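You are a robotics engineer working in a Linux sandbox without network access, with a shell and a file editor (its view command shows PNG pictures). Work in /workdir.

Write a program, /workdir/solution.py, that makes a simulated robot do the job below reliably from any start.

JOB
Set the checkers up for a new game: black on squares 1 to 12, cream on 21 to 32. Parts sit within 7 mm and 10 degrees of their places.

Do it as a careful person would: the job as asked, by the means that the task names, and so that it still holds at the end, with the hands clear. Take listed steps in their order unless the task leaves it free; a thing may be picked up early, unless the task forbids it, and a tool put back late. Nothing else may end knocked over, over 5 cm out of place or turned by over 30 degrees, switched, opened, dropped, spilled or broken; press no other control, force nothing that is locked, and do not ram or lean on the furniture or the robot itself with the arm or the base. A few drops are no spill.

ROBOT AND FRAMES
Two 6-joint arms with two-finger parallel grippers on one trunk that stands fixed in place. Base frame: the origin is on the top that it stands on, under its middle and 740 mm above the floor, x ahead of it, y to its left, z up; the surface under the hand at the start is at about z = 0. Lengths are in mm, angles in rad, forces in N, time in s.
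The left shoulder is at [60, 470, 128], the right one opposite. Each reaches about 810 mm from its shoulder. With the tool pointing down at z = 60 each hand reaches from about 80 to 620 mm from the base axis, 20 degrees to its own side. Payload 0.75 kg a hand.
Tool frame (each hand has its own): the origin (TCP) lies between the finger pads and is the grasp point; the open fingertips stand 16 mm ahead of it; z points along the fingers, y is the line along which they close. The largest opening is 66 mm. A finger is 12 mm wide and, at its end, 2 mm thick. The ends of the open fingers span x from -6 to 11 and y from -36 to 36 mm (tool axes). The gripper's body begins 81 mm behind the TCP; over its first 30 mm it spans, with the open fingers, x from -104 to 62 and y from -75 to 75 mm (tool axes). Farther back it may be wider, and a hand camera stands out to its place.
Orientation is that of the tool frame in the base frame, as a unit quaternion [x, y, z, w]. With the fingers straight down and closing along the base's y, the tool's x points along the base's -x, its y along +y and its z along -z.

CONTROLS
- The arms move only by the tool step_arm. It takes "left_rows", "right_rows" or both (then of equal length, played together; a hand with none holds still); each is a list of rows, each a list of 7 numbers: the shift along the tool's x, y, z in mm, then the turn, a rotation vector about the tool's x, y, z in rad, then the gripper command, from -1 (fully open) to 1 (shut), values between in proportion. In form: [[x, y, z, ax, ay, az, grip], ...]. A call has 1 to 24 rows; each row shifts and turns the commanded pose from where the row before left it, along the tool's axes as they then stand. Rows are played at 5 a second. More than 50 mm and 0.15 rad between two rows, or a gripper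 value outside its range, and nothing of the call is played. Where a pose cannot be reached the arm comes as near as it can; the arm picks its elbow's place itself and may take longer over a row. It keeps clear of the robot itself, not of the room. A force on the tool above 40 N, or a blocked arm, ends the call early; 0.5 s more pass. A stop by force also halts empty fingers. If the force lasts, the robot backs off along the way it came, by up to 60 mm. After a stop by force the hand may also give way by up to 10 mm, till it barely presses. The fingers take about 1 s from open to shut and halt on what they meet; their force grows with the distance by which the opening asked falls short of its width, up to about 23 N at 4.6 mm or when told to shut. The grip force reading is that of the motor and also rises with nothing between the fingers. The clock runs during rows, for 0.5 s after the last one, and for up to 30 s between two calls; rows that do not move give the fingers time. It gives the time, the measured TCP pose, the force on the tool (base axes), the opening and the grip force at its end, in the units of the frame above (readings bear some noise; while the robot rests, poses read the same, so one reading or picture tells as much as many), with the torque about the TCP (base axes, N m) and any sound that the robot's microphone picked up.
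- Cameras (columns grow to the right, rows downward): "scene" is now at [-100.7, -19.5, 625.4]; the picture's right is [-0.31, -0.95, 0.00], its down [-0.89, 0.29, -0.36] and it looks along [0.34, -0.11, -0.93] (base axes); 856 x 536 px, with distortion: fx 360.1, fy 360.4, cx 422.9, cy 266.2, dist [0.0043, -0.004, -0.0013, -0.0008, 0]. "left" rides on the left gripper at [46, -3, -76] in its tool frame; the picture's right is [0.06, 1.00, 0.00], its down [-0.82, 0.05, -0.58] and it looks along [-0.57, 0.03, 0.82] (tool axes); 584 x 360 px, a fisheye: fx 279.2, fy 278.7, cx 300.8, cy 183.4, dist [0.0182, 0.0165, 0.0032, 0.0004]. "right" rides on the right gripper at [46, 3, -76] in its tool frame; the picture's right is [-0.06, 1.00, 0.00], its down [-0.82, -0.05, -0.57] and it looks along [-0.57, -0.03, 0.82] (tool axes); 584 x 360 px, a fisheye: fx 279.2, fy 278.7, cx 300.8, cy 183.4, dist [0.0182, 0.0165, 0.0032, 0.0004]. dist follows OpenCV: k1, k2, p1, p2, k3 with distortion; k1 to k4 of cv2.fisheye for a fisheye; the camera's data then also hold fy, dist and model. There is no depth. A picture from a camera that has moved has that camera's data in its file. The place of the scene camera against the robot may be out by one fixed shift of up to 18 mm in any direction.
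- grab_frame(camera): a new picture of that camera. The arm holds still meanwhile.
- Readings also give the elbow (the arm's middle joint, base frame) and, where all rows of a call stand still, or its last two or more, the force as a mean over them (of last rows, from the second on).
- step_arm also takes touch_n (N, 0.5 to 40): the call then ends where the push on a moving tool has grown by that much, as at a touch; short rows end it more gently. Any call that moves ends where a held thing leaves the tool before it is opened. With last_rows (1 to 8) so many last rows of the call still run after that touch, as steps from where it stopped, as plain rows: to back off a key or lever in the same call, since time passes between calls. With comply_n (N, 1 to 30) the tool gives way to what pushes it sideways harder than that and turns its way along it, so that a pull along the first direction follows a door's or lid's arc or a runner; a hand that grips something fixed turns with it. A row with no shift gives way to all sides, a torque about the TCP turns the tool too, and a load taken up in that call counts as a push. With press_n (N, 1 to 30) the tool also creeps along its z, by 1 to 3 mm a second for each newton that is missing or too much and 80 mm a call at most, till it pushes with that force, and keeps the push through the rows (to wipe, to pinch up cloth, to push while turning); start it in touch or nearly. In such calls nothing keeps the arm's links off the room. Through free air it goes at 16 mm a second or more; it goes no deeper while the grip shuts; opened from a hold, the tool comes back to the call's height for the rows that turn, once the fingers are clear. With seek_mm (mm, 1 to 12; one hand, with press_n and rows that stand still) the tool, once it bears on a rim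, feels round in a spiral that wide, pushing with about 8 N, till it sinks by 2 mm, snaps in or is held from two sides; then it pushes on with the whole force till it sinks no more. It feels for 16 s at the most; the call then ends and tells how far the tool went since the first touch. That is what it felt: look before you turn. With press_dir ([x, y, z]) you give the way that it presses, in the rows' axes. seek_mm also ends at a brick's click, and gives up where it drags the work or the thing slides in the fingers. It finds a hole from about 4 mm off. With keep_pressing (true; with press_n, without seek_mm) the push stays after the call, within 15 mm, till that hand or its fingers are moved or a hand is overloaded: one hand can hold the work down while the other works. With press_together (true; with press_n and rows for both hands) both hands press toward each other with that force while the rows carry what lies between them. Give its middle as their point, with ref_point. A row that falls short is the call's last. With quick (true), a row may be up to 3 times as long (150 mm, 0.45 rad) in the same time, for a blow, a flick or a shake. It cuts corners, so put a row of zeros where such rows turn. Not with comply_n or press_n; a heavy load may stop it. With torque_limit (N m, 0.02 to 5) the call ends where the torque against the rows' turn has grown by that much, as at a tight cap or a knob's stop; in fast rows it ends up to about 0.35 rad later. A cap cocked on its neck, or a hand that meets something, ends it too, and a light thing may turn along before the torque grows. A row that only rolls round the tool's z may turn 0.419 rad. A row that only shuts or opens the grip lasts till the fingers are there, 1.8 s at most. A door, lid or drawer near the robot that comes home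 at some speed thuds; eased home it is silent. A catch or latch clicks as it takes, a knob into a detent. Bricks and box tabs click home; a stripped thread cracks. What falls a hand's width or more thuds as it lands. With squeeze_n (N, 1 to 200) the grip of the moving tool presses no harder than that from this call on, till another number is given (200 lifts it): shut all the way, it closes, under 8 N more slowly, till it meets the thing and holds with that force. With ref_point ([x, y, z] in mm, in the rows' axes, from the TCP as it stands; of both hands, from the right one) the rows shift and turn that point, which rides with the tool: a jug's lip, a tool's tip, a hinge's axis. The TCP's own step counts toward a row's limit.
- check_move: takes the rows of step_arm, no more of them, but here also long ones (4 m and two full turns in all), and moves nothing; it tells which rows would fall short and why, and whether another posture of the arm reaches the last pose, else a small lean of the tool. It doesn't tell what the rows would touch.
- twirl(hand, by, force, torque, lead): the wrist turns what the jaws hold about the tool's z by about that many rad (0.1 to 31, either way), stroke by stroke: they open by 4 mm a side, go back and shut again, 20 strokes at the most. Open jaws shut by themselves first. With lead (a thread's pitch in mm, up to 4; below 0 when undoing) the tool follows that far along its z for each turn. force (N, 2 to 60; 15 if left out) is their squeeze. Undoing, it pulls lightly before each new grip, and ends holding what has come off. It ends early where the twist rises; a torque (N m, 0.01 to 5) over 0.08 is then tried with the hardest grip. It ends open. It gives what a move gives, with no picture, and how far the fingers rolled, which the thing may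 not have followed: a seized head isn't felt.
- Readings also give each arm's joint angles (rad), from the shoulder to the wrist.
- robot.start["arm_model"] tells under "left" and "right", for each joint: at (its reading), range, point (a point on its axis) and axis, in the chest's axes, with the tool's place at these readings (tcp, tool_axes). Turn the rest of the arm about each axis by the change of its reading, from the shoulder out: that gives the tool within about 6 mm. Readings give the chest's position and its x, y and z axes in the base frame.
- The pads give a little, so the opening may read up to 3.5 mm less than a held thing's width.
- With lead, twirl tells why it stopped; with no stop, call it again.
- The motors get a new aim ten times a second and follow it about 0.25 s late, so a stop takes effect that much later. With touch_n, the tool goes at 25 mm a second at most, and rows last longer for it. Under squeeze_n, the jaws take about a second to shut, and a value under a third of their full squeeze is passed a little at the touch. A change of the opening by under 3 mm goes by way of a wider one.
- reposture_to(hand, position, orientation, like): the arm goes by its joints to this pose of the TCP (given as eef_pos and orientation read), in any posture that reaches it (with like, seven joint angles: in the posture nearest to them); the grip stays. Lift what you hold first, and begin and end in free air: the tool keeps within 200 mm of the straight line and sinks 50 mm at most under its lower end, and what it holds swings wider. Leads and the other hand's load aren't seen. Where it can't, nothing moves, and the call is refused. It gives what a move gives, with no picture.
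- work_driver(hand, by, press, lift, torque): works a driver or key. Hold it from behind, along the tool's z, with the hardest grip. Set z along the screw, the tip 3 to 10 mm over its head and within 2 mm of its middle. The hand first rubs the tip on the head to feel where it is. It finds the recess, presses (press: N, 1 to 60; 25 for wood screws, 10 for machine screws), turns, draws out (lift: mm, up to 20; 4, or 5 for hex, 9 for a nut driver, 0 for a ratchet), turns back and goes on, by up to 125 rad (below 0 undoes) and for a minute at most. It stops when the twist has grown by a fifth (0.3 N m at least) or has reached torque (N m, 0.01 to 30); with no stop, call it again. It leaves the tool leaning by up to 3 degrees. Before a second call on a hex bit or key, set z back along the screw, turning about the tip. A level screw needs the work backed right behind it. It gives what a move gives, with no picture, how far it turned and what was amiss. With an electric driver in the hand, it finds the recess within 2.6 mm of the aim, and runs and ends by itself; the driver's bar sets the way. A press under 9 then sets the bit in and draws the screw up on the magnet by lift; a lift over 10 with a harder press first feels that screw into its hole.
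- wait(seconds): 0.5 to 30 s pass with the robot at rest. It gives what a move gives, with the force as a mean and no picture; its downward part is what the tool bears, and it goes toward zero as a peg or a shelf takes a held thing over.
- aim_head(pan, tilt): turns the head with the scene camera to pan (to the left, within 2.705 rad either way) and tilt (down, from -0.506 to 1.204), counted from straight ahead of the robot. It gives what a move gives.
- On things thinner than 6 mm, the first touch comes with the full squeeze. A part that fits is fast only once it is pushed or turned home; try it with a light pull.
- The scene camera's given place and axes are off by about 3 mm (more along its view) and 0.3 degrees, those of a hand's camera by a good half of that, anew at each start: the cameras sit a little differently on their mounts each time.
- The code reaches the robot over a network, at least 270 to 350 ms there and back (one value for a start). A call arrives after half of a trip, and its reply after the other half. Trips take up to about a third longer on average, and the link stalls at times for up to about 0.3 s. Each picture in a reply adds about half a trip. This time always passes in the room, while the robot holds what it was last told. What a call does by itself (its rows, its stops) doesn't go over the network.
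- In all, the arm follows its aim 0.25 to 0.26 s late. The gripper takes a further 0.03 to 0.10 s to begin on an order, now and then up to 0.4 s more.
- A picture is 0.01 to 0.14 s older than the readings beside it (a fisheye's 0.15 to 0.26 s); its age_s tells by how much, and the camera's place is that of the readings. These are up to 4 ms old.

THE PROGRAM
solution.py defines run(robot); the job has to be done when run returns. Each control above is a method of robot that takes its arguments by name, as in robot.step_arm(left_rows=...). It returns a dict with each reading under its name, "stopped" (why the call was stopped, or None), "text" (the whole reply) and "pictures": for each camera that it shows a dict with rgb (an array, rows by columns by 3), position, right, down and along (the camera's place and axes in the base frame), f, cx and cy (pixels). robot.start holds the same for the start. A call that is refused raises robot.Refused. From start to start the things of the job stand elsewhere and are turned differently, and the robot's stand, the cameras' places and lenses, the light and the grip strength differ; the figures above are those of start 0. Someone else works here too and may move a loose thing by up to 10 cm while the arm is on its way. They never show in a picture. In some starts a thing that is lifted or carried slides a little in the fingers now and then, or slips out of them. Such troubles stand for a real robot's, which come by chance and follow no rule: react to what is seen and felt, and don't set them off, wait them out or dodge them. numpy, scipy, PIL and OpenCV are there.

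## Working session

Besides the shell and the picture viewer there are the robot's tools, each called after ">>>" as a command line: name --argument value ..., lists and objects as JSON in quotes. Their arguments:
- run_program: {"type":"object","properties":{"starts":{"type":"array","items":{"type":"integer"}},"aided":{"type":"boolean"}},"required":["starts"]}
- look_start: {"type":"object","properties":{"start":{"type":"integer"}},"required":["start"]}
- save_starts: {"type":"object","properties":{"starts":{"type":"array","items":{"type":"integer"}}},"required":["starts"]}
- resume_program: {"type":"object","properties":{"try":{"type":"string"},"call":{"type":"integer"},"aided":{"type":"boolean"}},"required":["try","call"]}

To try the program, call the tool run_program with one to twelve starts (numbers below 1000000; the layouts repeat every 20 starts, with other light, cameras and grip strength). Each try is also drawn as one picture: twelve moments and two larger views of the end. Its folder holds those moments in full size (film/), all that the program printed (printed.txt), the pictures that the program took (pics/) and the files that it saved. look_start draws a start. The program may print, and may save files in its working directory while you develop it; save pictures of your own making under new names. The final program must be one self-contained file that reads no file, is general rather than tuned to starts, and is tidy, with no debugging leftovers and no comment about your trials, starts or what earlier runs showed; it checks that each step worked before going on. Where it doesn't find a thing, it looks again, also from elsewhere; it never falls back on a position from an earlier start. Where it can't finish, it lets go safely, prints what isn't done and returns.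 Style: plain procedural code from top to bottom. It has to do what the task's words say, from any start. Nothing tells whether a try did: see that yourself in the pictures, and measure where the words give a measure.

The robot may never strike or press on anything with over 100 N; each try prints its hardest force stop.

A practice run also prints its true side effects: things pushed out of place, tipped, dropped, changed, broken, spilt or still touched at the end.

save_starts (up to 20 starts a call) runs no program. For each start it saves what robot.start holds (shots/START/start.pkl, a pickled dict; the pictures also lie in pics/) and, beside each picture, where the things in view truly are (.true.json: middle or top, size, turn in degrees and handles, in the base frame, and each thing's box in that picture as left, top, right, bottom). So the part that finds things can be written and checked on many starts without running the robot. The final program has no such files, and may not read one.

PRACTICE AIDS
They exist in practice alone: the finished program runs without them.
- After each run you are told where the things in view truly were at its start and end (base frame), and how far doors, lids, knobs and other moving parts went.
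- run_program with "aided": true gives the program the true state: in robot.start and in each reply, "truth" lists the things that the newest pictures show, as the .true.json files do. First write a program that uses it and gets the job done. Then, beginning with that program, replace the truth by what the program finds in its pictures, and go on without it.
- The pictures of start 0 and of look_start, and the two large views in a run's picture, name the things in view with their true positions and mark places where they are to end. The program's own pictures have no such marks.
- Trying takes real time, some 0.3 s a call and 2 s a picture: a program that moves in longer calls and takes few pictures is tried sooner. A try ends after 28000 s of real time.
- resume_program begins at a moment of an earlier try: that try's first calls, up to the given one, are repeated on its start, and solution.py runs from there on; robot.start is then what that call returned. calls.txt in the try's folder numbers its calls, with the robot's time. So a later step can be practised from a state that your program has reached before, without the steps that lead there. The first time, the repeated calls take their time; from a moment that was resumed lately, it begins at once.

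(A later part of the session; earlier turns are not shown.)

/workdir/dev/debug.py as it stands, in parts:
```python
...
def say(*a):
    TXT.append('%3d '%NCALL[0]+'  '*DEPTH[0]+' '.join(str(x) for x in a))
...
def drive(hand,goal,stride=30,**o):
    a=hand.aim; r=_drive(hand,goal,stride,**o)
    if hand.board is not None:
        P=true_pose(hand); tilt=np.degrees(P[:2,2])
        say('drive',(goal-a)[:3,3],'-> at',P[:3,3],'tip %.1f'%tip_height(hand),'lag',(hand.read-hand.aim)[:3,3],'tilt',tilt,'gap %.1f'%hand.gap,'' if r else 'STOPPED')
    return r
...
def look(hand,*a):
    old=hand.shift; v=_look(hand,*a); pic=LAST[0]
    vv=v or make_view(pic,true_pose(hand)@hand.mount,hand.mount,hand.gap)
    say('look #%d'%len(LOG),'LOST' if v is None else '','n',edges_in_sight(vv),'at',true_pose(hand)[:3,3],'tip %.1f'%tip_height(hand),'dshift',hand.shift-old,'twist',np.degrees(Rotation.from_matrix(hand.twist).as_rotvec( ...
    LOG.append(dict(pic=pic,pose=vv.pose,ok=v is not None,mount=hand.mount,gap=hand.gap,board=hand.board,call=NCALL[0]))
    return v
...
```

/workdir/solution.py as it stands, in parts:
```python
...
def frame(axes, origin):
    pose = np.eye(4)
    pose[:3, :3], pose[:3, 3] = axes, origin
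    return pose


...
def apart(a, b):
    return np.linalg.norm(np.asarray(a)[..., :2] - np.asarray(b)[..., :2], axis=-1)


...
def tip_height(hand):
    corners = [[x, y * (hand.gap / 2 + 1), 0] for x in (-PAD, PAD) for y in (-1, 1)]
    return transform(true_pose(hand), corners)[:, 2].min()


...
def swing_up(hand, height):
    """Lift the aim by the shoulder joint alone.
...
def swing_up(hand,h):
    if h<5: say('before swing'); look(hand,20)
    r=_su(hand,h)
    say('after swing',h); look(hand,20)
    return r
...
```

View /workdir/pics/m.png

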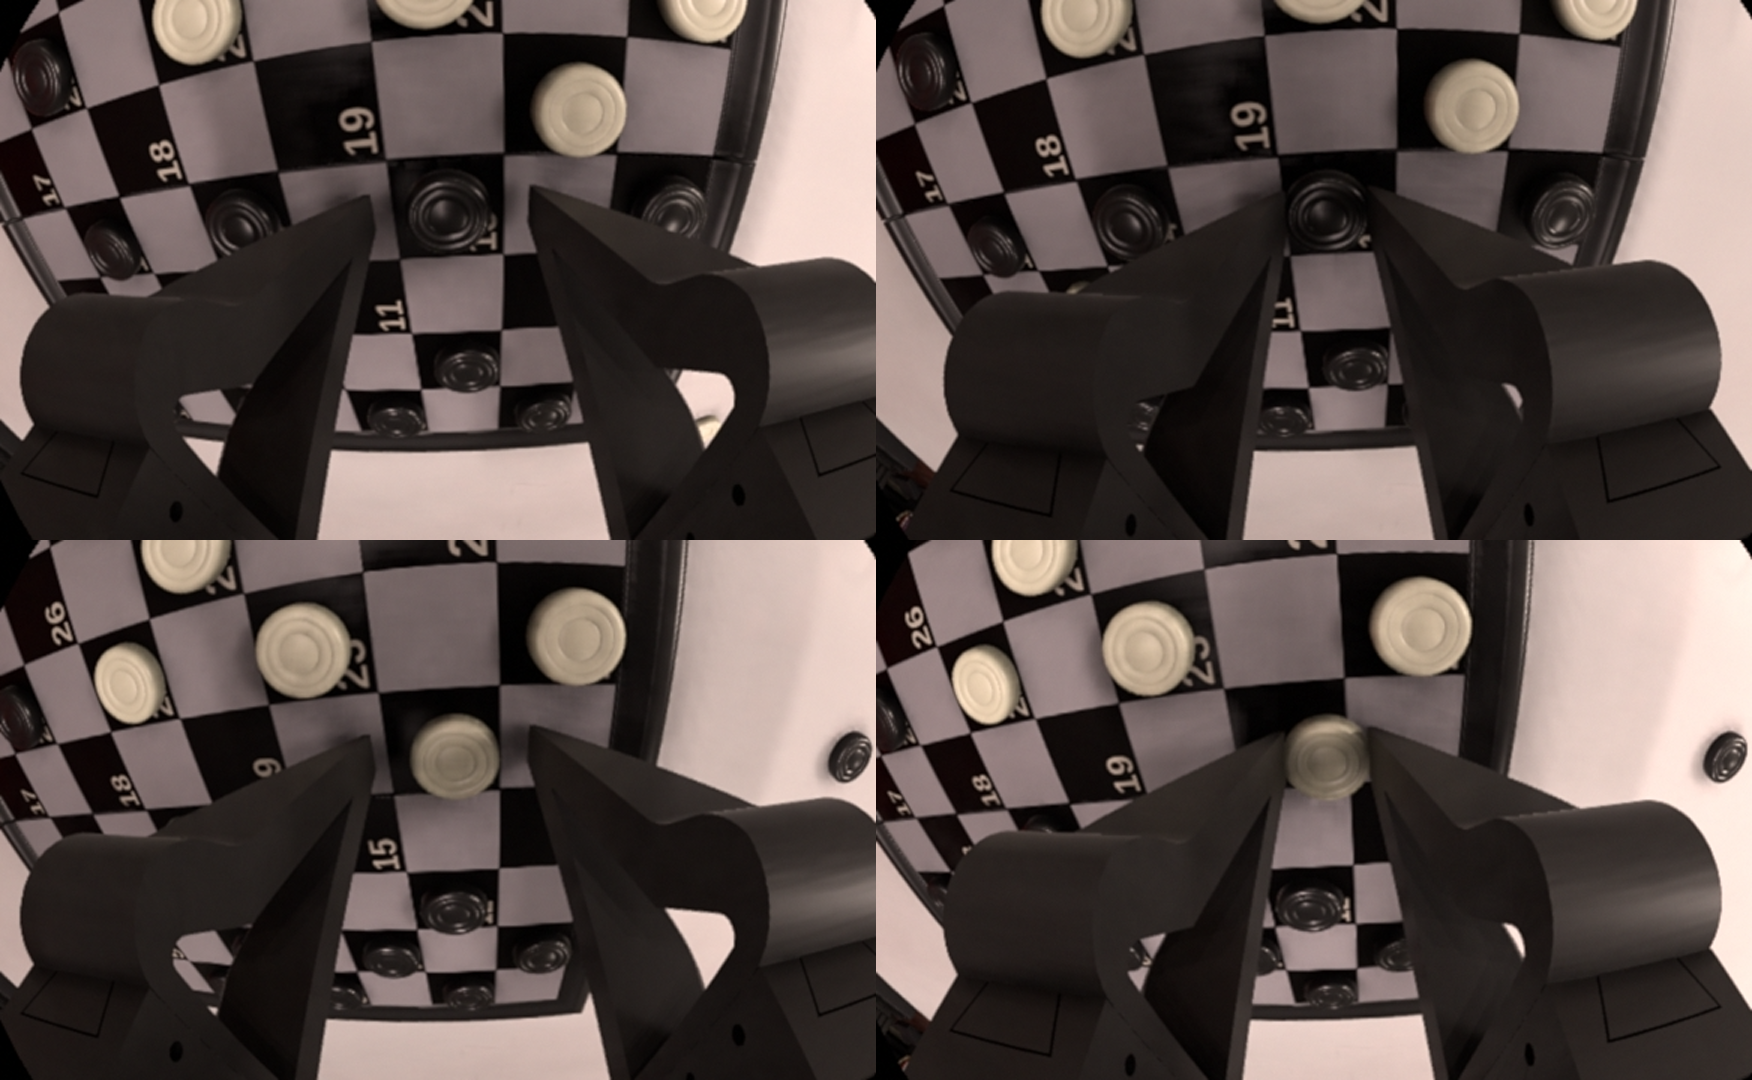

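```bash
cd /workdir && cat > dev/exp4.py <<'EOF'

TIP_HEIGHT=2.5
_sg=set_gap; _ns=next_move; NM=[0]
def set_gap(hand,gap):
    if hand.facing is not None: look(hand,20)
    hand.asked_gap=gap
    r=drive(hand,hand.aim,squeeze_n=5)
    if hand.facing is not None: say('after set_gap',gap); look(hand,20)
    return r
def next_move(hand,men):
    NM[0]+=1
    if NM[0]>7: raise RuntimeError('enough')
    return _ns(hand,men)
EOF
cat dev/main.py dev/debug.py dev/exp4.py > solution.py
```

```text
(no output)
```

>>> run_program --starts '[3]'

```text
start 3: the program ran to its end; ended at 341 s after 270 calls; force stops 0; side effects: none; picture: runs/012_start3/film.png
truly, at the start (base frame, mm): checker middle [351.0, -262.0, 21.0], turned 4.0 degrees; checker middle [351.0, -206.0, 21.0], turned -68.0 degrees; checker middle [351.0, -151.0, 21.0], turned -33.0 degrees; checker middle [351.0, -95.0, 21.0], turned -170.0 degrees; checker middle [323.0, -179.0, 21.0], turned -28.0 degrees; checker middle [323.0, -123.0, 21.0], turned 18.0 degrees; checker middle [324.0, -68.0, 21.0], turned 91.0 degrees; checker middle [156.0, -234.0, 21.0], turned 104.0 degrees; checker middle [157.0, -179.0, 21.0], turned -132.0 degrees; checker middle [158.0, -123.0, 21.0], turned -86.0 degrees; checker middle [158.0, -68.0, 21.0], turned -5.0 degrees; checker middle [184.0, -262.0, 21.0], turned -61.0 degrees; checker middle [184.0, -151.0, 21.0], turned -107.0 degrees; checker middle [212.0, -179.0, 21.0], turned -17.0 degrees; checker middle [214.0, -68.0, 21.0], turned -79.0 degrees; checker middle [270.0, -234.0, 21.0], turned -128.0 degrees
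truly, at the end (base frame, mm): checker middle [352.0, -246.0, 21.0], turned 1.0 degrees; checker middle [355.0, -190.0, 21.0], turned -71.0 degrees; checker middle [359.0, -135.0, 21.0], turned -36.0 degrees; checker middle [362.0, -80.0, 21.0], turned -173.0 degrees; checker middle [329.0, -161.0, 21.0], turned -31.0 degrees; checker middle [332.0, -106.0, 21.0], turned 14.0 degrees; checker middle [336.0, -51.0, 21.0], turned 88.0 degrees; checker middle [159.0, -207.0, 21.0], turned 100.0 degrees; checker middle [164.0, -151.0, 21.0], turned -135.0 degrees; checker middle [167.0, -96.0, 21.0], turned -89.0 degrees; checker middle [170.0, -41.0, 21.0], turned -9.0 degrees; checker middle [185.0, -236.0, 21.0], turned -65.0 degrees; checker middle [191.0, -125.0, 21.0], turned -110.0 degrees; checker middle [218.0, -155.0, 21.0], turned -20.0 degrees; checker middle [226.0, -44.0, 21.0], turned -82.0 degrees; checker middle [296.0, -246.0, 21.0], turned -41.0 degrees
Traceback (most recent call last):
  File "solution.py", line 797, in run
    try: _run(Spy(robot))
         ~~~~^^^^^^^^^^^^
  File "solution.py", line 730, in run
    undone = set_up(hand) if calibrate(hand) else "the hand's camera does not show the fingers"
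             ~~~~~~^^^^^^
  File "solution.py", line 710, in set_up
    move = next_move(hand, men)
  File "solution.py", line 813, in next_move
    if NM[0]>7: raise RuntimeError('enough')
                ^^^^^^^^^^^^^^^^^^^^^^^^^^^^
RuntimeError: enough

calls 270 surveys 2 picks 7 fails 1 cpu 30
```

```bash
cd /workdir && grep -E -B2 -A2 "after set_gap" runs/012_start3/trace.txt | grep -vE "before|after sw|after set" | cut -c1-150; grep held_off runs/012_start3/trace.txt
```

```text
 42   look #9  n 150 at [-14.5  16.6   2. ] tip 1.9 dshift [ 0.   0.  -0.2] twist [-1.1  0.4 -1. ]
 43   drive [0. 0. 0.] -> at [-14.   15.8   1.7] tip 1.5 lag [ 3.1 -2.5 -2.4] tilt [ 0.8 -0.3] gap 20.4 
 44   look #10  n 118 at [-16.4   7.5   1.6] tip 1.5 dshift [-2.  -8.7 -0.1] twist [-1.1  0.4 -0.5]
 45   drive [ 2.5  4.7 20.1] -> at [-15.1  11.1  17.4] tip 16.8 lag [ 1.5 -3.2 -6.8] tilt [1.7 1.9] gap 20.4 
--
 59   look #13  n 135 at [-40.3  40.7   2.6] tip 2.5 dshift [ 0.1  0.2 -0.2] twist [-1.1  0.2 -0.5]
 60   drive [0. 0. 0.] -> at [-39.9  40.5   2.2] tip 2.1 lag [ 3.4 -1.5 -2.5] tilt [ 0.7 -0.1] gap 38.3 
 61   look #14  n 170 at [-40.3  40.8   2.1] tip 2.0 dshift [-0.1 -0.  -0. ] twist [-1.1  0.2 -0.5]
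 62   drive [ 1.9  4.6 20.1] -> at [-38.7  43.2  17.6] tip 16.8 lag [ 2.7 -3.4 -7.2] tilt [1.7 1.7] gap 38.3 
--
 77   look #18  n 130 at [12.2 42.   1.8] tip 1.7 dshift [-0.  -0.1  0. ] twist [-1.1  0.5 -0.6]
 78   drive [0. 0. 0.] -> at [12.1 41.   1.3] tip 1.2 lag [ 3.4 -2.  -2. ] tilt [ 0.6 -0.3] gap 20.9 
 79   look #19  n 107 at [10.  37.3  1.3] tip 1.2 dshift [-1.9 -3.6  0. ] twist [-1.1  0.4 -0.4]
 80   drive [ 2.3  4.1 20.1] -> at [11.8 41.  15.2] tip 14.8 lag [ 2.7 -2.6 -8.2] tilt [1.4 1.5] gap 20.9 
--
 94   look #22  n 100 at [41.5 14.5  2.4] tip 2.4 dshift [ 0.3  0.1 -0.3] twist [-1.1  0.4 -0.4]
 95   drive [0. 0. 0.] -> at [41.7 14.2  2.2] tip 2.1 lag [ 2.6 -1.2 -1.4] tilt [ 0.5 -0.1] gap 37.4 
 96   look #23  n 113 at [41.3 14.3  2.3] tip 2.2 dshift [0.  0.1 0.1] twist [-1.1  0.3 -0.4]
 97   drive [ 2.7  3.9 20.1] -> at [43.5 16.4 16.2] tip 15.6 lag [ 1.6 -3.  -7.7] tilt [1.8 1.3] gap 37.4 
--
111   look #27  n 110 at [ 15.5 -67.4   1.8] tip 1.7 dshift [ 0. -0. -0.] twist [-1.   0.6 -0.4]
112   drive [0. 0. 0.] -> at [ 15.2 -68.8   1.1] tip 1.0 lag [ 2.4 -3.9 -2.3] tilt [ 0.6 -0.2] gap 20.3 
113   look #28  n 90 at [ 16.5 -69.6   1.1] tip 1.0 dshift [ 1.6 -1.  -0.1] twist [-1.   0.6  0.7]
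114   drive [ 3.7  4.6 20.2] -> at [ 19.6 -65.2  17.2] tip 16.6 lag [ 1.3 -4.  -6.3] tilt [2.3 2. ] gap 20.3 
--
129   look #31  n 92 at [ 41.3 -97.8   1.8] tip 1.6 dshift [ 0.6 -0.3 -0.1] twist [-1.3  1.1  0.9]
130   drive [0. 0. 0.] -> at [ 41.1 -97.5   1.6] tip 1.5 lag [ 2.6 -2.1 -0.7] tilt [ 0.5 -0. ] gap 38.0 
131   look #32  n 154 at [ 40.8 -98.7   2.2] tip 2.0 dshift [-0.1 -0.4  0.6] twist [-1.4  0.8  0.9]
132   drive [ 4.4  4.2 20.2] -> at [ 44.7 -94.7  19.1] tip 17.9 lag [ 2.  -3.2 -4.1] tilt [2.9 1.9] gap 38.0 
--
149   look #36  n 154 at [15.5 98.7  1.8] tip 1.5 dshift [ 0.1 -1.  -1.3] twist [-2.1 -0.3  0.7]
150   drive [0. 0. 0.] -> at [13.8 97.9  1. ] tip 0.9 lag [ 1.6 -3.2 -5.8] tilt [ 0.4 -1. ] gap 20.9 
151   look #37  n 89 at [ 8.7 96.4  2.5] tip 2.4 dshift [-5.9 -1.9  1.7] twist [-1.8 -0.2  2.1]
152   drive [ 1.7  3.5 20.1] -> at [ 9.5 98.6 16.9] tip 16.6 lag [  1.5  -4.1 -11.8] tilt [1.  0.7] gap 20.9 
--
166   look #40  n 95 at [44.1 70.3  2.9] tip 2.8 dshift [ 0.2  0.3 -0.2] twist [-1.2  0.2  2.1]
167   drive [0. 0. 0.] -> at [44.3 70.2  2.6] tip 2.5 lag [ 4.4 -2.8 -1.1] tilt [ 0.4 -0.2] gap 37.4 
168   look #41  n 108 at [44.  70.2  2.8] tip 2.7 dshift [ 0.  -0.   0.2] twist [-1.1  0.   2.1]
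169   drive [ 2.2  3.6 20.1] -> at [44.8 71.4 12.3] tip 11.9 lag [  2.6  -5.2 -11.7] tilt [1.1 0.8] gap 37.4 
--
183   look #45  n 139 at [-12.1  72.    3. ] tip 2.8 dshift [-0.3  0.   0.1] twist [-1.2  0.1  2.1]
184   drive [0. 0. 0.] -> at [-12.   70.9   1.5] tip 1.4 lag [ 4.1 -4.4 -3.7] tilt [ 0.6 -0.4] gap 20.3 
185   look #46  n 114 at [-11.6  67.8   1.3] tip 1.2 dshift [ 0.6 -3.  -0.2] twist [-1.3  0.1  2.2]
186   drive [ 1.8  4.  20.1] -> at [-11.9  69.4  13.2] tip 13.0 lag [  1.7  -6.8 -12. ] tilt [0.8 0.6] gap 20.3 
--
200   look #49  n 116 at [-71.8  67.6   2.3] tip 2.2 dshift [-0.4 -0.2 -0.3] twist [-1.1 -0.   2.3]
201   drive [0. 0. 0.] -> at [-71.3  67.1   2.5] tip 2.2 lag [ 2.6 -5.  -3.8] tilt [ 0.6 -0.8] gap 38.6 
202   look #50  n 161 at [-71.7  67.8   2.6] tip 2.3 dshift [0.  0.  0.1] twist [-1.1 -0.   2.2]
203   drive [ 1.3  4.3 20.1] -> at [-70.5  70.7  16. ] tip 15.4 lag [  2.1  -5.8 -10.6] tilt [0.9 1.2] gap 38.6 
--
213   look #53  n 138 at [ 11.9 -16.3  22.6] tip 22.1 dshift [ 0.6 -0.2  0.1] twist [-1.2  0.4  2.2]
214   drive [0. 0. 0.] -> at [ 12.  -16.6  23.5] tip 22.5 lag [ 1.  -6.6 -8.6] tilt [-0.3 -1.5] gap 66.1 
215   look #54  n 168 at [ 11.8 -16.4  23.5] tip 22.6 dshift [ 0.1 -0.1 -0.2] twist [-1.2  0.4  2.2]
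217   drive [-111.    10.1  168.1] -> at [-99.8  -4.  189.3] tip 188.3 lag [  0.2  -4.1 -10.7] tilt [ 0.  -1.8] gap 66.1 
--
248   look #64  n 131 at [ 11.9 -12.6   3.1] tip 2.9 dshift [-0.3  0.3 -0.1] twist [-1.2  0.4  2.3]
249   drive [0. 0. 0.] -> at [ 12.3 -12.    3. ] tip 2.9 lag [ 2.5 -4.6 -2.7] tilt [ 0.1 -0.3] gap 20.4 
250   look #65  n 108 at [ 11.8 -13.2   3.1] tip 3.0 dshift [-0.4 -1.3  0.2] twist [-1.1  0.5  2.2]
251   drive [ 2.7  4.2 20.1] -> at [ 14.  -10.2  18.3] tip 17.9 lag [ 1.8 -5.7 -7.7] tilt [1.3 1.5] gap 20.4 
--
265   look #68  n 73 at [ 68.9 -68.6   3.3] tip 3.2 dshift [ 0.   0.2 -0.1] twist [-1.1  0.3  2.3]
266   drive [0. 0. 0.] -> at [ 69.  -68.7   3.2] tip 3.1 lag [ 3.7 -3.2 -0.3] tilt [ 0.7 -0.1] gap 37.6 
267   look #69  n 86 at [ 68.7 -68.7   3.1] tip 3.0 dshift [0.1 0.  0. ] twist [-1.1  0.3  2.3]
268   drive [ 3.8  3.8 20.2] -> at [ 71.1 -65.5  17.9] tip 17.1 lag [ 2.1 -3.8 -5.8] tilt [2.1 1.7] gap 37.6 
 49    held_offset  view = [-0.1  0.2 -0. ]
 55    held_offset  view = [ 0.5  0.  -0. ]
 84    held_offset  view = [-0.5 -0.2 -0. ]
 90    held_offset  view = [-0.7 -0.1 -0. ]
118    held_offset  view = [-0.2 -0.2 -0. ]
125    held_offset  view = [-0.4 -0.4 -0. ]
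156    held_offset  view = [ 2.1 -0.2 -0. ]
162    held_offset  view = [ 1.7 -0.1 -0. ]
190    held_offset  view = [-1.5  0.5 -0. ]
197    held_offset  view = [-0.8  0.3 -0. ]
255    held_offset  view = [-0.5  0.1 -0. ]
261    held_offset  view = [-0.7  0.2 -0. ]
```

```bash
cd /workdir && cat > dev/exp4.py <<'EOF'

TIP_HEIGHT=2.3
_sg=set_gap; _ns=next_move; NM=[0]
def set_gap(hand,gap):
    if gap==0:
        say('begin set_gap'); look(hand,20)
        for g in (30,24,20.3,17,0):
            r=_sg(hand,g); look(hand,20)
        return r
    return _sg(hand,gap)
def next_move(hand,men):
    NM[0]+=1
    if NM[0]>6: raise RuntimeError('enough')
    return _ns(hand,men)
EOF
cat dev/main.py dev/debug.py dev/exp4.py > solution.py
```

```text
(no output)
```

>>> run_program --starts '[3]'

```text
start 3: the program ran to its end; ended at 348 s after 281 calls; force stops 0; side effects: none; picture: runs/013_start3/film.png
truly, at the start (base frame, mm): checker middle [351.0, -262.0, 21.0], turned 4.0 degrees; checker middle [351.0, -206.0, 21.0], turned -68.0 degrees; checker middle [351.0, -151.0, 21.0], turned -33.0 degrees; checker middle [351.0, -95.0, 21.0], turned -170.0 degrees; checker middle [323.0, -179.0, 21.0], turned -28.0 degrees; checker middle [323.0, -123.0, 21.0], turned 18.0 degrees; checker middle [324.0, -68.0, 21.0], turned 91.0 degrees; checker middle [156.0, -234.0, 21.0], turned 104.0 degrees; checker middle [157.0, -179.0, 21.0], turned -132.0 degrees; checker middle [158.0, -123.0, 21.0], turned -86.0 degrees; checker middle [158.0, -68.0, 21.0], turned -5.0 degrees; checker middle [184.0, -262.0, 21.0], turned -61.0 degrees; checker middle [184.0, -151.0, 21.0], turned -107.0 degrees; checker middle [212.0, -179.0, 21.0], turned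 -17.0 degrees; checker middle [214.0, -68.0, 21.0], turned -79.0 degrees; checker middle [270.0, -234.0, 21.0], turned -128.0 degrees
truly, at the end (base frame, mm): checker middle [352.0, -267.0, 21.0], turned 5.0 degrees; checker middle [351.0, -212.0, 21.0], turned -67.0 degrees; checker middle [352.0, -157.0, 21.0], turned -32.0 degrees; checker middle [351.0, -101.0, 21.0], turned -170.0 degrees; checker middle [324.0, -184.0, 21.0], turned -27.0 degrees; checker middle [323.0, -129.0, 21.0], turned 18.0 degrees; checker middle [324.0, -74.0, 21.0], turned 92.0 degrees; checker middle [157.0, -240.0, 21.0], turned 104.0 degrees; checker middle [158.0, -185.0, 21.0], turned -131.0 degrees; checker middle [158.0, -130.0, 21.0], turned -85.0 degrees; checker middle [157.0, -74.0, 21.0], turned -5.0 degrees; checker middle [184.0, -268.0, 21.0], turned -61.0 degrees; checker middle [184.0, -157.0, 21.0], turned -106.0 degrees; checker middle [213.0, -185.0, 21.0], turned -16.0 degrees; checker middle [214.0, -74.0, 21.0], turned -79.0 degrees; checker middle [295.0, -270.0, 21.0], turned -37.0 degrees
Traceback (most recent call last):
  File "solution.py", line 797, in run
    try: _run(Spy(robot))
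         ~~~~^^^^^^^^^^^^
  File "solution.py", line 730, in run
    undone = set_up(hand) if calibrate(hand) else "the hand's camera does not show the fingers"
             ~~~~~~^^^^^^
  File "solution.py", line 710, in set_up
    move = next_move(hand, men)
  File "solution.py", line 814, in next_move
    if NM[0]>6: raise RuntimeError('enough')
                ^^^^^^^^^^^^^^^^^^^^^^^^^^^^
RuntimeError: enough

calls 281 surveys 1 picks 6 fails 0 cpu 25
```

```bash
cd /workdir && grep -E -A11 "begin set_gap" runs/013_start3/trace.txt | cut -c1-130
```

```text
 42   begin set_gap
 43   look #9  n 151 at [-13.2  16.4   3. ] tip 2.9 dshift [-0.2  0.   0.1] twist [-1.1  0.4 -1. ]
 44   drive [0. 0. 0.] -> at [-12.7  15.9   2.5] tip 2.4 lag [ 2.2 -1.5 -2.9] tilt [ 0.8 -0.1] gap 30.1 
 45   look #10  n 135 at [-13.   15.8   2.3] tip 2.2 dshift [ 0.  -0.  -0.1] twist [-1.2  0.4 -1. ]
 46   drive [0. 0. 0.] -> at [-12.6  16.    2.1] tip 2.1 lag [ 2.3 -1.3 -3.1] tilt [ 0.8 -0. ] gap 23.9 
 47   look #11  n 126 at [-12.9  15.9   2.1] tip 2.0 dshift [-0.1 -0.   0.1] twist [-1.1  0.3 -1. ]
 48   drive [0. 0. 0.] -> at [-13.3  14.    2.2] tip 2.0 lag [ 1.6 -3.3 -3.1] tilt [ 0.5 -0.5] gap 20.7 
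 49   look #12  n 122 at [-14.1  12.5   2.1] tip 2.0 dshift [-0.4 -1.5  0.1] twist [-1.1  0.4 -0.9]
 50   drive [0. 0. 0.] -> at [-13.5  12.7   2.4] tip 2.3 lag [ 1.9 -3.1 -3. ] tilt [ 0.5 -0.4] gap 19.8 
 51   look #13  n 121 at [-13.9  12.7   2.2] tip 2.1 dshift [-0.  0.  0.] twist [-1.1  0.3 -0.9]
 52   drive [0. 0. 0.] -> at [-13.4  13.1   2.4] tip 2.3 lag [ 2.1 -2.7 -3. ] tilt [ 0.6 -0.3] gap 19.7 
 53   look #14  n 120 at [-13.8  13.    2.2] tip 2.1 dshift [ 0.   0.  -0.1] twist [-1.1  0.4 -0.9]
--
 84   begin set_gap
 85   look #20  n 131 at [11.8 41.8  1.8] tip 1.8 dshift [ 0.1  0.3 -0.1] twist [-1.1  0.4 -1. ]
 86   drive [0. 0. 0.] -> at [11.9 41.8  1.6] tip 1.5 lag [ 2.5 -1.  -1.4] tilt [ 0.5 -0.1] gap 29.7 
 87   look #21  n 121 at [11.6 41.5  1.6] tip 1.5 dshift [ 0. -0. -0.] twist [-1.1  0.4 -1. ]
 88   drive [0. 0. 0.] -> at [11.6 41.4  1.6] tip 1.5 lag [ 2.2 -1.4 -1.4] tilt [ 0.5 -0.2] gap 23.5 
 89   look #22  n 111 at [11.5 41.4  1.4] tip 1.3 dshift [ 0.1 -0.3 -0.1] twist [-1.2  0.5 -1.1]
 90   drive [0. 0. 0.] -> at [11.3 40.5  1. ] tip 0.9 lag [ 1.8 -1.9 -1.9] tilt [ 0.3 -0.4] gap 20.5 
 91   look #23  n 110 at [10.1 42.5  1. ] tip 1.0 dshift [-0.9  1.6  0.1] twist [-1.1  0.4 -0.9]
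 92   drive [0. 0. 0.] -> at [10.9 42.1  1. ] tip 0.9 lag [ 2.4 -1.9 -2. ] tilt [ 0.6 -0.3] gap 19.8 
 93   look #24  n 103 at [13.4 45.1  0.8] tip 0.7 dshift [2.8 2.7 0. ] twist [-1.1  0.5 -1.4]
 94   drive [0. 0. 0.] -> at [13.6 44.8  0.9] tip 0.8 lag [ 2.3 -1.9 -2.1] tilt [ 0.6 -0.4] gap 19.7 
 95   look #25  n 103 at [13.3 45.   0.8] tip 0.7 dshift [0. 0. 0.] twist [-1.1  0.5 -1.4]
--
125   begin set_gap
126   look #31  n 110 at [ 16.  -67.    1.5] tip 1.4 dshift [-0.3  0.2  0. ] twist [-0.9  0.6 -1.3]
127   drive [0. 0. 0.] -> at [ 16.  -67.2   1.3] tip 1.2 lag [ 2.6 -0.4 -1.1] tilt [ 0.7 -0. ] gap 29.6 
128   look #32  n 103 at [ 15.9 -67.1   1.6] tip 1.5 dshift [0.  0.  0.1] twist [-1.1  0.7 -1.3]
129   drive [0. 0. 0.] -> at [ 16.  -67.2   1.4] tip 1.3 lag [ 2.6 -0.5 -1.1] tilt [ 0.6 -0.3] gap 24.0 
130   look #33  n 98 at [ 15.8 -67.2   1.6] tip 1.5 dshift [-0. -0.  0.] twist [-1.1  0.6 -1.3]
131   drive [0. 0. 0.] -> at [ 15.9 -67.2   1.4] tip 1.3 lag [ 2.5 -0.5 -1.1] tilt [ 0.6 -0.3] gap 19.8 
132   look #34  n 91 at [ 15.9 -65.9   1.4] tip 1.4 dshift [ 0.2  1.2 -0.1] twist [-0.9  0.5 -1.2]
133   drive [0. 0. 0.] -> at [ 16.  -66.    1.4] tip 1.3 lag [ 2.4 -0.4 -1. ] tilt [ 0.7 -0.1] gap 19.9 
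134   look #35  n 91 at [ 16.1 -65.1   1.4] tip 1.3 dshift [ 0.2  0.8 -0.2] twist [-0.9  0.6 -1.1]
135   drive [0. 0. 0.] -> at [ 16.2 -65.2   1.1] tip 1.0 lag [ 2.4 -0.5 -1.1] tilt [ 0.7 -0.1] gap 19.9 
136   look #36  n 91 at [ 16.1 -65.1   1.4] tip 1.4 dshift [ 0.1 -0.   0. ] twist [-0.9  0.5 -1.1]
--
168   begin set_gap
169   look #42  n 155 at [15.5 99.6  2.6] tip 2.2 dshift [ 0.   0.  -0.2] twist [-1.8 -0.4 -1.1]
170   drive [0. 0. 0.] -> at [ 14.  100.4   2.6] tip 2.4 lag [ 1.7 -1.6 -3.5] tilt [ 0.5 -0.6] gap 29.6 
171   look #43  n 125 at [ 14.5 100.3   2.6] tip 2.5 dshift [-0.2 -0.   0.5] twist [-1.8 -0.  -1. ]
172   drive [0. 0. 0.] -> at [ 13.8 100.3   3. ] tip 2.9 lag [ 1.7 -1.7 -3.6] tilt [ 0.2 -0.6] gap 23.9 
173   look #44  n 102 at [ 14.6 100.3   2.6] tip 2.5 dshift [ 0. -0. -0.] twist [-1.8 -0.  -1.1]
174   drive [0. 0. 0.] -> at [ 13.7 100.4   2.9] tip 2.8 lag [ 1.6 -1.6 -3.6] tilt [ 0.3 -0.6] gap 19.8 
175   look #45  n 83 at [10.  98.6  2.5] tip 2.4 dshift [-4.4 -1.9 -0. ] twist [-1.8  0.2 -0.1]
176   drive [0. 0. 0.] -> at [ 9.9 98.3  2.8] tip 2.7 lag [ 2.2 -1.8 -3.7] tilt [-0.  -0.6] gap 19.8 
177   look #46  n 89 at [14.  98.3  2.5] tip 2.4 dshift [ 3.4 -0.  -0.2] twist [-1.7  0.2 -0.9]
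178   drive [0. 0. 0.] -> at [13.5 98.   2.4] tip 2.3 lag [ 2.3 -2.  -3.9] tilt [ 0.  -0.5] gap 19.5 
179   look #47  n 82 at [14.  98.5  2.5] tip 2.5 dshift [-0.   0.1  0. ] twist [-1.7  0.1 -0.9]
--
209   begin set_gap
210   look #53  n 139 at [-12.1  71.8   1.7] tip 1.5 dshift [-0.1 -0.1 -0.2] twist [-1.3  0.2 -0.9]
211   drive [0. 0. 0.] -> at [-12.   71.3   1.2] tip 1.0 lag [ 2.3 -1.3 -3.8] tilt [ 0.6 -0.5] gap 29.6 
212   look #54  n 131 at [-12.2  71.5   1.5] tip 1.3 dshift [ 0. -0.  0.] twist [-1.3  0.2 -0.9]
213   drive [0. 0. 0.] -> at [-11.9  71.2   1.1] tip 1.0 lag [ 2.3 -1.4 -3.9] tilt [ 0.6 -0.5] gap 24.0 
214   look #55  n 122 at [-12.2  71.3   1.4] tip 1.2 dshift [-0.   0.1 -0. ] twist [-1.3  0.2 -0.9]
215   !! stopped: stopped in row 2 (right hand): the held thing left the tool; the commanded pose is now the measured one
215   drive [0. 0. 0.] -> at [-12.   70.9   1.3] tip 1.2 lag [0. 0. 0.] tilt [ 0.6 -0.5] gap 20.9 STOPPED
216   look #56  n 114 at [-13.7  77.4   1.3] tip 1.2 dshift [-1.2  5.7 -0. ] twist [-1.3  0.2 -0.8]
217   drive [0. 0. 0.] -> at [-13.2  77.    1.4] tip 1.3 lag [-0.   0.4  0.1] tilt [ 0.6 -0.4] gap 19.9 
218   look #57  n 110 at [-11.7  77.8   1.4] tip 1.2 dshift [1.7 0.5 0. ] twist [-1.3  0.2 -1.2]
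219   drive [0. 0. 0.] -> at [-11.5  77.6   1.4] tip 1.3 lag [-0.   0.4  0.1] tilt [ 0.6 -0.3] gap 19.8 
--
251   begin set_gap
252   look #64  n 127 at [ 12.9 -13.3   1. ] tip 0.7 dshift [-0.   0.1 -0. ] twist [-1.1  0.7 -1.1]
253   drive [0. 0. 0.] -> at [ 13.  -13.9   0.9] tip 0.6 lag [-0.1  1.7  0.9] tilt [0.2 0.7] gap 29.7 
254   look #65  n 120 at [ 12.7 -13.6   0.9] tip 0.7 dshift [0.1 0.1 0.1] twist [-1.1  0.7 -1.1]
255   drive [0. 0. 0.] -> at [ 12.9 -14.    0.9] tip 0.7 lag [-0.3  1.5  0.8] tilt [0.3 0.7] gap 23.6 
256   look #66  n 111 at [ 12.6 -13.8   0.9] tip 0.7 dshift [-0.  -0.1 -0. ] twist [-1.1  0.6 -1.1]
257   drive [0. 0. 0.] -> at [ 12.6 -14.8   0.7] tip 0.6 lag [-0.5  0.8  0.7] tilt [0.2 0.5] gap 20.9 
258   look #67  n 107 at [ 10.5 -18.    0.8] tip 0.7 dshift [-1.6 -3.4 -0. ] twist [-1.1  0.6 -1.4]
259   drive [0. 0. 0.] -> at [ 10.7 -17.8   0.7] tip 0.6 lag [-0.7  1.1  0.7] tilt [0.1 0.6] gap 19.8 
260   look #68  n 105 at [ 10.2 -17.7   0.7] tip 0.6 dshift [-0.4 -0.1  0.1] twist [-1.1  0.7 -1.3]
261   drive [0. 0. 0.] -> at [ 10.5 -18.3   0.7] tip 0.6 lag [-0.6  0.8  0.6] tilt [0.1 0.5] gap 19.7 
262   look #69  n 105 at [ 10.3 -18.    0.6] tip 0.5 dshift [ 0.  -0.1 -0.1] twist [-1.1  0.8 -1.4]
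```

```bash
cd /workdir && cat > dev/exp4.py <<'EOF'

TIP_HEIGHT=1.5
_sg=set_gap; _ns=next_move; NM=[0]
def swung(hand,height):
    arm = hand.aim[:3, 3] - hand.shoulder
    swing = Rotation.from_rotvec(np.cross(arm, [0, 0, height]) / apart(arm, (0, 0)) ** 2).as_matrix()
    return frame(swing @ hand.aim[:3, :3], hand.shoulder + swing @ arm)
def set_gap(hand,gap):
    if gap==0:
        say('begin set_gap')
        low=tip_height(hand)
        for _ in range(10):
            swing_up(hand,1.5)
            low=min(low,tip_height(hand))
            if tip_height(hand)>low+0.5: break
        look(hand,20)
        hand.asked_gap=0
        r=drive(hand,swung(hand,5),0.7); look(hand,20)
        say('end set_gap')
        return r
    return _sg(hand,gap)
def next_move(hand,men):
    NM[0]+=1
    if NM[0]>7: raise RuntimeError('enough')
    return _ns(hand,men)
EOF
cat dev/main.py dev/debug.py dev/exp4.py > solution.py
```

```text
(no output)
```

>>> run_program --starts '[3]'

```text
start 3: the program ran to its end; ended at 342 s after 271 calls; force stops 0; side effects: none; picture: runs/014_start3/film.png
truly, at the start (base frame, mm): checker middle [351.0, -262.0, 21.0], turned 4.0 degrees; checker middle [351.0, -206.0, 21.0], turned -68.0 degrees; checker middle [351.0, -151.0, 21.0], turned -33.0 degrees; checker middle [351.0, -95.0, 21.0], turned -170.0 degrees; checker middle [323.0, -179.0, 21.0], turned -28.0 degrees; checker middle [323.0, -123.0, 21.0], turned 18.0 degrees; checker middle [324.0, -68.0, 21.0], turned 91.0 degrees; checker middle [156.0, -234.0, 21.0], turned 104.0 degrees; checker middle [157.0, -179.0, 21.0], turned -132.0 degrees; checker middle [158.0, -123.0, 21.0], turned -86.0 degrees; checker middle [158.0, -68.0, 21.0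], turned -5.0 degrees; checker middle [184.0, -262.0, 21.0], turned -61.0 degrees; checker middle [184.0, -151.0, 21.0], turned -107.0 degrees; checker middle [212.0, -179.0, 21.0], turned -17.0 degrees; checker middle [214.0, -68.0, 21.0], turned -79.0 degrees; checker middle [270.0, -234.0, 21.0], turned -128.0 degrees
truly, at the end (base frame, mm): checker middle [347.0, -263.0, 21.0], turned 5.0 degrees; checker middle [347.0, -208.0, 21.0], turned -67.0 degrees; checker middle [347.0, -153.0, 21.0], turned -32.0 degrees; checker middle [346.0, -97.0, 21.0], turned -170.0 degrees; checker middle [319.0, -180.0, 21.0], turned -27.0 degrees; checker middle [319.0, -125.0, 21.0], turned 18.0 degrees; checker middle [319.0, -70.0, 21.0], turned 92.0 degrees; checker middle [152.0, -237.0, 21.0], turned 104.0 degrees; checker middle [153.0, -182.0, 21.0], turned -131.0 degrees; checker middle [153.0, -126.0, 21.0], turned -85.0 degrees; checker middle [153.0, -71.0, 21.0], turned -5.0 degrees; checker middle [180.0, -264.0, 21.0], turned -61.0 degrees; checker middle [179.0, -154.0, 21.0], turned -106.0 degrees; checker middle [208.0, -181.0, 21.0], turned -16.0 degrees; checker middle [209.0, -70.0, 21.0], turned -79.0 degrees; checker middle [292.0, -266.0, 21.0], turned -35.0 degrees
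Traceback (most recent call last):
  File "solution.py", line 797, in run
    try: _run(Spy(robot))
         ~~~~^^^^^^^^^^^^
  File "solution.py", line 730, in run
    undone = set_up(hand) if calibrate(hand) else "the hand's camera does not show the fingers"
             ~~~~~~^^^^^^
  File "solution.py", line 710, in set_up
    move = next_move(hand, men)
  File "solution.py", line 825, in next_move
    if NM[0]>7: raise RuntimeError('enough')
                ^^^^^^^^^^^^^^^^^^^^^^^^^^^^
RuntimeError: enough

calls 271 surveys 2 picks 7 fails 1 cpu 21
```

```bash
cd /workdir && sed -n '/begin set_gap/,/end set_gap/p' runs/014_start3/trace.txt | cut -c1-130
```

```text
 70   begin set_gap
 71   drive [0.2 0.4 1.5] -> at [-14.5  16.5   1.5] tip 1.4 lag [ 1.9 -2.1 -3.8] tilt [ 0.6 -0.2] gap 38.0 
 72   drive [0.2 0.4 1.5] -> at [-13.8  16.2   1.6] tip 1.4 lag [ 2.3 -2.7 -5.2] tilt [ 0.8 -0.4] gap 38.0 
 73   drive [0.2 0.4 1.5] -> at [-14.3  16.8   2.3] tip 2.2 lag [ 1.7 -2.5 -6. ] tilt [ 0.7 -0.1] gap 38.0 
 74   look #17  n 150 at [-14.5  16.8   2.2] tip 2.1 dshift [ 0.  -0.4 -0. ] twist [-1.1  0.4 -1. ]
 75   drive [0.6 1.2 5. ] -> at [-14.1  16.6   5.7] tip 5.6 lag [ 1.2 -3.4 -7.5] tilt [0.8 0.4] gap 19.8 
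 76   look #18  n 122 at [-16.   13.7   5.8] tip 5.6 dshift [-1.8 -3.2 -0.1] twist [-1.1  0.4 -0.7]
 76   end set_gap
104   begin set_gap
105   drive [0.2 0.3 1.5] -> at [12.6 39.9  0.6] tip 0.4 lag [ 1.6 -2.  -3.8] tilt [ 0.8 -0.2] gap 37.8 
106   drive [0.2 0.3 1.5] -> at [12.6 39.8  0.6] tip 0.4 lag [ 1.4 -2.5 -5.3] tilt [ 0.8 -0.2] gap 37.6 
107   drive [0.2 0.3 1.5] -> at [12.5 39.7  0.6] tip 0.4 lag [ 1.1 -2.9 -6.8] tilt [ 0.8 -0.2] gap 37.8 
108   drive [0.2 0.3 1.5] -> at [12.5 39.7  0.6] tip 0.5 lag [ 1.  -3.2 -8.2] tilt [ 0.9 -0.1] gap 37.6 
109   drive [0.2 0.3 1.5] -> at [12.2 38.8  0.9] tip 0.7 lag [ 0.5 -4.4 -9.5] tilt [ 0.6 -0.3] gap 37.6 
110   drive [0.2 0.3 1.5] -> at [11.8 39.1  1.6] tip 1.4 lag [ -0.   -4.5 -10.3] tilt [ 0.6 -0.2] gap 37.6 
111   look #24  n 129 at [11.5 39.3  1.4] tip 1.3 dshift [-0.  -0.1 -0.3] twist [-1.1  0.5 -0.7]
112   drive [0.6 1.  5. ] -> at [13.2 40.8  7.9] tip 7.7 lag [ 0.7 -3.7 -8.6] tilt [1.1 0.7] gap 19.1 
113   look #25  n 112 at [13.7 43.7  8.1] tip 7.9 dshift [0.8 2.6 0.3] twist [-1.1  0.4 -0.9]
113   end set_gap
139   begin set_gap
140   drive [0.3 0.4 1.5] -> at [ 16.6 -66.4   1.4] tip 1.3 lag [ 1.8 -2.5 -3.1] tilt [0.7 0.1] gap 38.2 
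141   drive [0.3 0.4 1.5] -> at [ 16.5 -66.4   1.5] tip 1.4 lag [ 1.4 -2.8 -4.5] tilt [0.7 0.1] gap 38.2 
142   drive [0.3 0.4 1.5] -> at [ 16.9 -66.1   3.9] tip 3.7 lag [ 1.6 -2.8 -3.6] tilt [0.9 0.3] gap 38.2 
143   look #31  n 118 at [ 16.7 -66.    3.9] tip 3.6 dshift [-0.2 -0.2 -0.1] twist [-0.9  0.6 -0.8]
144   drive [1.  1.2 5. ] -> at [ 16.8 -65.9   6.9] tip 6.6 lag [ 0.6 -3.7 -5.4] tilt [1.4 0.8] gap 19.6 
145   look #32  n 99 at [ 17.9 -70.    7.1] tip 6.9 dshift [ 1.4 -4.2  0.2] twist [-1.1  0.7 -0.5]
145   end set_gap
174   begin set_gap
175   drive [0.2 0.3 1.5] -> at [15.1 98.6  0.1] tip -0.3 lag [ 1.2 -2.4 -6.1] tilt [ 1.1 -0.4] gap 37.3 
176   drive [0.1 0.3 1.5] -> at [14.6 98.4  0.3] tip -0.0 lag [ 0.6 -3.  -7.4] tilt [ 0.9 -0.5] gap 37.3 
177   drive [0.1 0.3 1.5] -> at [14.7 98.4  0.4] tip 0.1 lag [ 0.5 -3.3 -8.8] tilt [ 0.9 -0.5] gap 37.3 
178   drive [0.1 0.3 1.5] -> at [14.8 98.1  0.6] tip 0.3 lag [  0.5  -3.9 -10.1] tilt [ 0.7 -0.5] gap 37.3 
179   look #38  n 150 at [15.6 98.2  0.2] tip 0.0 dshift [ 0.1 -0.2 -0.1] twist [-1.8 -0.1 -0.6]
180   drive [0.5 0.9 5. ] -> at [15.8 98.9  3.9] tip 3.8 lag [  0.9  -3.8 -11.6] tilt [ 0.8 -0.1] gap 19.5 
181   look #39  n 84 at [ 20.  102.    3.2] tip 3.1 dshift [ 3.7  2.9 -0.7] twist [-1.8  0.3 -1.2]
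181   end set_gap
211   begin set_gap
212   drive [0.2 0.3 1.5] -> at [-12.   72.2   0.5] tip 0.3 lag [ 1.4 -1.7 -5.5] tilt [ 0.9 -0.3] gap 37.6 
213   drive [0.2 0.3 1.5] -> at [-12.   72.1   0.6] tip 0.4 lag [ 1.3 -2.1 -6.9] tilt [ 0.9 -0.3] gap 37.6 
214   drive [0.2 0.3 1.5] -> at [-11.9  72.2   0.5] tip 0.3 lag [ 1.2 -2.4 -8.5] tilt [ 1.  -0.1] gap 37.6 
215   drive [0.1 0.3 1.5] -> at [-12.   72.1   0.6] tip 0.5 lag [ 0.9 -2.8 -9.9] tilt [ 0.9 -0.1] gap 37.6 
216   drive [0.1 0.3 1.5] -> at [-11.8  71.1   1.1] tip 0.9 lag [  1.   -4.1 -10.9] tilt [ 0.9 -0.2] gap 37.6 
217   look #45  n 139 at [-12.2  71.5   0.8] tip 0.6 dshift [-0.2 -0.1 -0.5] twist [-1.2  0.2 -1.3]
218   drive [0.5 1.1 5. ] -> at [-11.4  71.8   5.2] tip 5.0 lag [  1.1  -4.4 -11.3] tilt [1.2 0.3] gap 19.8 
219   look #46  n 116 at [-10.8  74.7   5.5] tip 5.3 dshift [0.8 2.8 0.2] twist [-1.1  0.2 -1.5]
219   end set_gap
248   begin set_gap
249   drive [0.3 0.4 1.5] -> at [ 12.4 -14.6   0.3] tip 0.2 lag [ 0.4 -2.2 -4.4] tilt [0.7 0. ] gap 37.1 
250   drive [0.3 0.4 1.5] -> at [ 12.4 -14.6   0.3] tip 0.2 lag [ 0.1 -2.7 -5.9] tilt [ 0.7 -0. ] gap 37.6 
251   drive [0.2 0.4 1.5] -> at [ 12.6 -14.8   0.4] tip 0.3 lag [ 0.1 -3.3 -7.3] tilt [ 0.7 -0. ] gap 37.6 
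252   drive [0.2 0.4 1.5] -> at [ 12.6 -14.6   1.6] tip 1.4 lag [-0.1 -3.4 -7.6] tilt [0.9 0.1] gap 37.6 
253   look #52  n 127 at [ 12.2 -14.4   1.4] tip 1.3 dshift [-0.3  0.  -0.4] twist [-1.1  0.7 -1.4]
254   drive [0.8 1.2 5. ] -> at [ 13.1 -13.6   5.3] tip 5.1 lag [-0.1 -3.6 -8.5] tilt [1.2 0.7] gap 19.9 
255   look #53  n 108 at [ 13.4 -12.3   5.4] tip 5.2 dshift [ 0.5  1.1 -0.1] twist [-1.1  0.6 -1.4]
255   end set_gap
```

```bash
cd /workdir && sed -n 22,62p runs/014_start3/trace.txt | cut -c1-170
```

```text
 30 > pick_up  c(-13.8,16.7,0|0.74,1.31)
 31    choose_yaw  [-13.8  16.7   0. ] = 0.00
 32   drive [ 60.   71.8 -53.6] -> at [-15.3  10.2  29.9] tip 29.5 lag [-1.5 -6.5 -2.1] tilt [ 0.5 -1. ] gap 38.4 
 32   > sight_man  c(-13.8,16.7,0|0.74,1.31)
 33     look #7  n 168 at [-16.6  11.1  29.7] tip 29.4 dshift [-0.9  0.7 -0.1] twist [-1.2  0.3 -1.1]
 33      men_round view [-13.8  16.7   0. ] = [c(-41.2,-10.6,0|0.80,1.21) c(-14.0,16.9,0|0.75,1.29)]
 33      as_expected [c(-41.2,-10.6,0|0.80,1.21) c(-14.0,16.9,0|0.75,1.29)] [-14.   16.9   0. ] = True
 33   < sight_man  = True
 33   > descend  [-14.   16.9   0. ] 8.50 0.00
 34     drive [  2.6   5.8 -14.6] -> at [-11.9  18.4  14.9] tip 14.6 lag [ 0.2 -4.8 -2.4] tilt [ 0.3 -0.9] gap 38.4 
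 35     drive [-2.1 -1.5 -4.3] -> at [-10.1  21.4  14.6] tip 14.4 lag [ 4.1 -0.4  1.5] tilt [ 0.8 -0.3] gap 38.4 
 35   < descend  = False
 35 < pick_up  = False
 35 > survey  False
 36   drive [ 0.   0.  18.9] -> at [-13.8  15.3  21.7] tip 21.1 lag [  0.4  -6.5 -10.3] tilt [-0.1 -1.6] gap 38.4 
 37   drive [0. 0. 0.] -> at [-13.6  15.9  22.3] tip 21.4 lag [ 0.6 -5.8 -9.7] tilt [ 0.  -1.5] gap 66.0 
 39   drive [-85.8 -21.7 168. ] -> at [-100.2   -1.   190.6] tip 189.9 lag [-0.2 -1.1 -9.4] tilt [ 0.1 -1.3] gap 66.0 
 40   look #8  n 329 at [-98.   -2.5 191.8] tip 191.1 dshift [ 2.6 -1.8  0.8] twist [-1.  -0.1 -1.5]
 42   drive [  22.4   56.8 -115.8] -> at [-73.9  54.7  85.8] tip 85.7 lag [ 1.  -0.4  0.8] tilt [ 0.9 -0.1] gap 66.0 
 43   look #9  n 257 at [-75.6  56.2  85.5] tip 85.3 dshift [-1.3  1.3  0.1] twist [-1.1 -0.  -1.2]
 45   drive [71.3 -1.3 -0.1] -> at [-3.9 51.9 80.6] tip 80.2 lag [ 1.  -3.1 -4.4] tilt [ 0.6 -0.7] gap 66.0 
 46   look #10  n 224 at [-4.8 52.3 80.2] tip 79.8 dshift [-0.7  0.1 -0.7] twist [-1.2  0.4 -1.3]
 48   drive [70.7 -0.1  0.7] -> at [64.2 51.  83. ] tip 82.7 lag [-0.8 -3.9 -2. ] tilt [ 0.1 -0.6] gap 66.0 
 49   look #11  n 159 at [62.3 51.5 83.2] tip 82.9 dshift [-1.6  0.3  0.3] twist [-1.1  0.3 -1.3]
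 51   drive [   1.6 -110.3   -0.3] -> at [ 64.9 -55.2  80.2] tip 79.7 lag [ 0.  -0.1 -4.8] tilt [-0.3 -0.8] gap 66.0 
 52   look #12  n 141 at [ 63.7 -55.1  79.5] tip 78.9 dshift [-0.8  0.  -0.8] twist [-1.2  0.3 -1.3]
 54   drive [-69.2  -0.    0.8] -> at [ -3.8 -56.7  81.9] tip 81.3 lag [ 1.3 -1.7 -3.1] tilt [-0.2 -0.9] gap 66.0 
 55   look #13  n 202 at [ -2.1 -56.9  81.5] tip 81.1 dshift [ 1.7 -0.5 -0.3] twist [-1.1  0.4 -1.2]
 57   drive [-71.7   0.5   0.3] -> at [-73.6 -54.7  81.4] tip 81.0 lag [ 1.4  0.2 -3.6] tilt [ 0.1 -0.7] gap 66.0 
 58   look #14  n 250 at [-72.6 -54.9  82.1] tip 81.7 dshift [ 1.4 -0.1  0.6] twist [-1.1  0.2 -1.1]
 58 < survey  = [c(-97.4,-66.4,0|0.80,1.16) c(-70.1,-93.9,0|0.78,1.19) c(-95.8,44.5,0|0.78,1.21) c(-13.8,16.9,0|0.74,1.30) c(42.7,-38.8,0|0.74,1.33) b(-41.1,-67.0,0|0.73,
 58  next_move  = [c(-13.8,16.9,0|0.74,1.30) [-41.6  41.6   0. ]]
 58 > pick_up  c(-13.8,16.9,0|0.74,1.30)
 59    choose_yaw  [-13.8  16.9   0. ] = 0.00
 60   drive [ 59.8  72.  -53.6] -> at [-15.   11.   30.1] tip 29.8 lag [-1.2 -5.9 -1.9] tilt [ 0.4 -0.8] gap 38.0 
 60   > sight_man  c(-13.8,16.9,0|0.74,1.30)
 61     look #15  n 167 at [-16.2  11.7  29.8] tip 29.5 dshift [-1.6  0.7 -0.2] twist [-1.2  0.3 -1.1]
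 61      men_round view [-13.8  16.9   0. ] = [c(-41.2,-10.7,0|0.82,1.21) c(-14.0,16.8,0|0.76,1.29)]
 61      as_expected [c(-41.2,-10.7,0|0.82,1.21) c(-14.0,16.8,0|0.76,1.29)] [-14.   16.8   0. ] = True
 61   < sight_man  = True
 61   > descend  [-14.   16.8   0. ] 8.50 0.00
```

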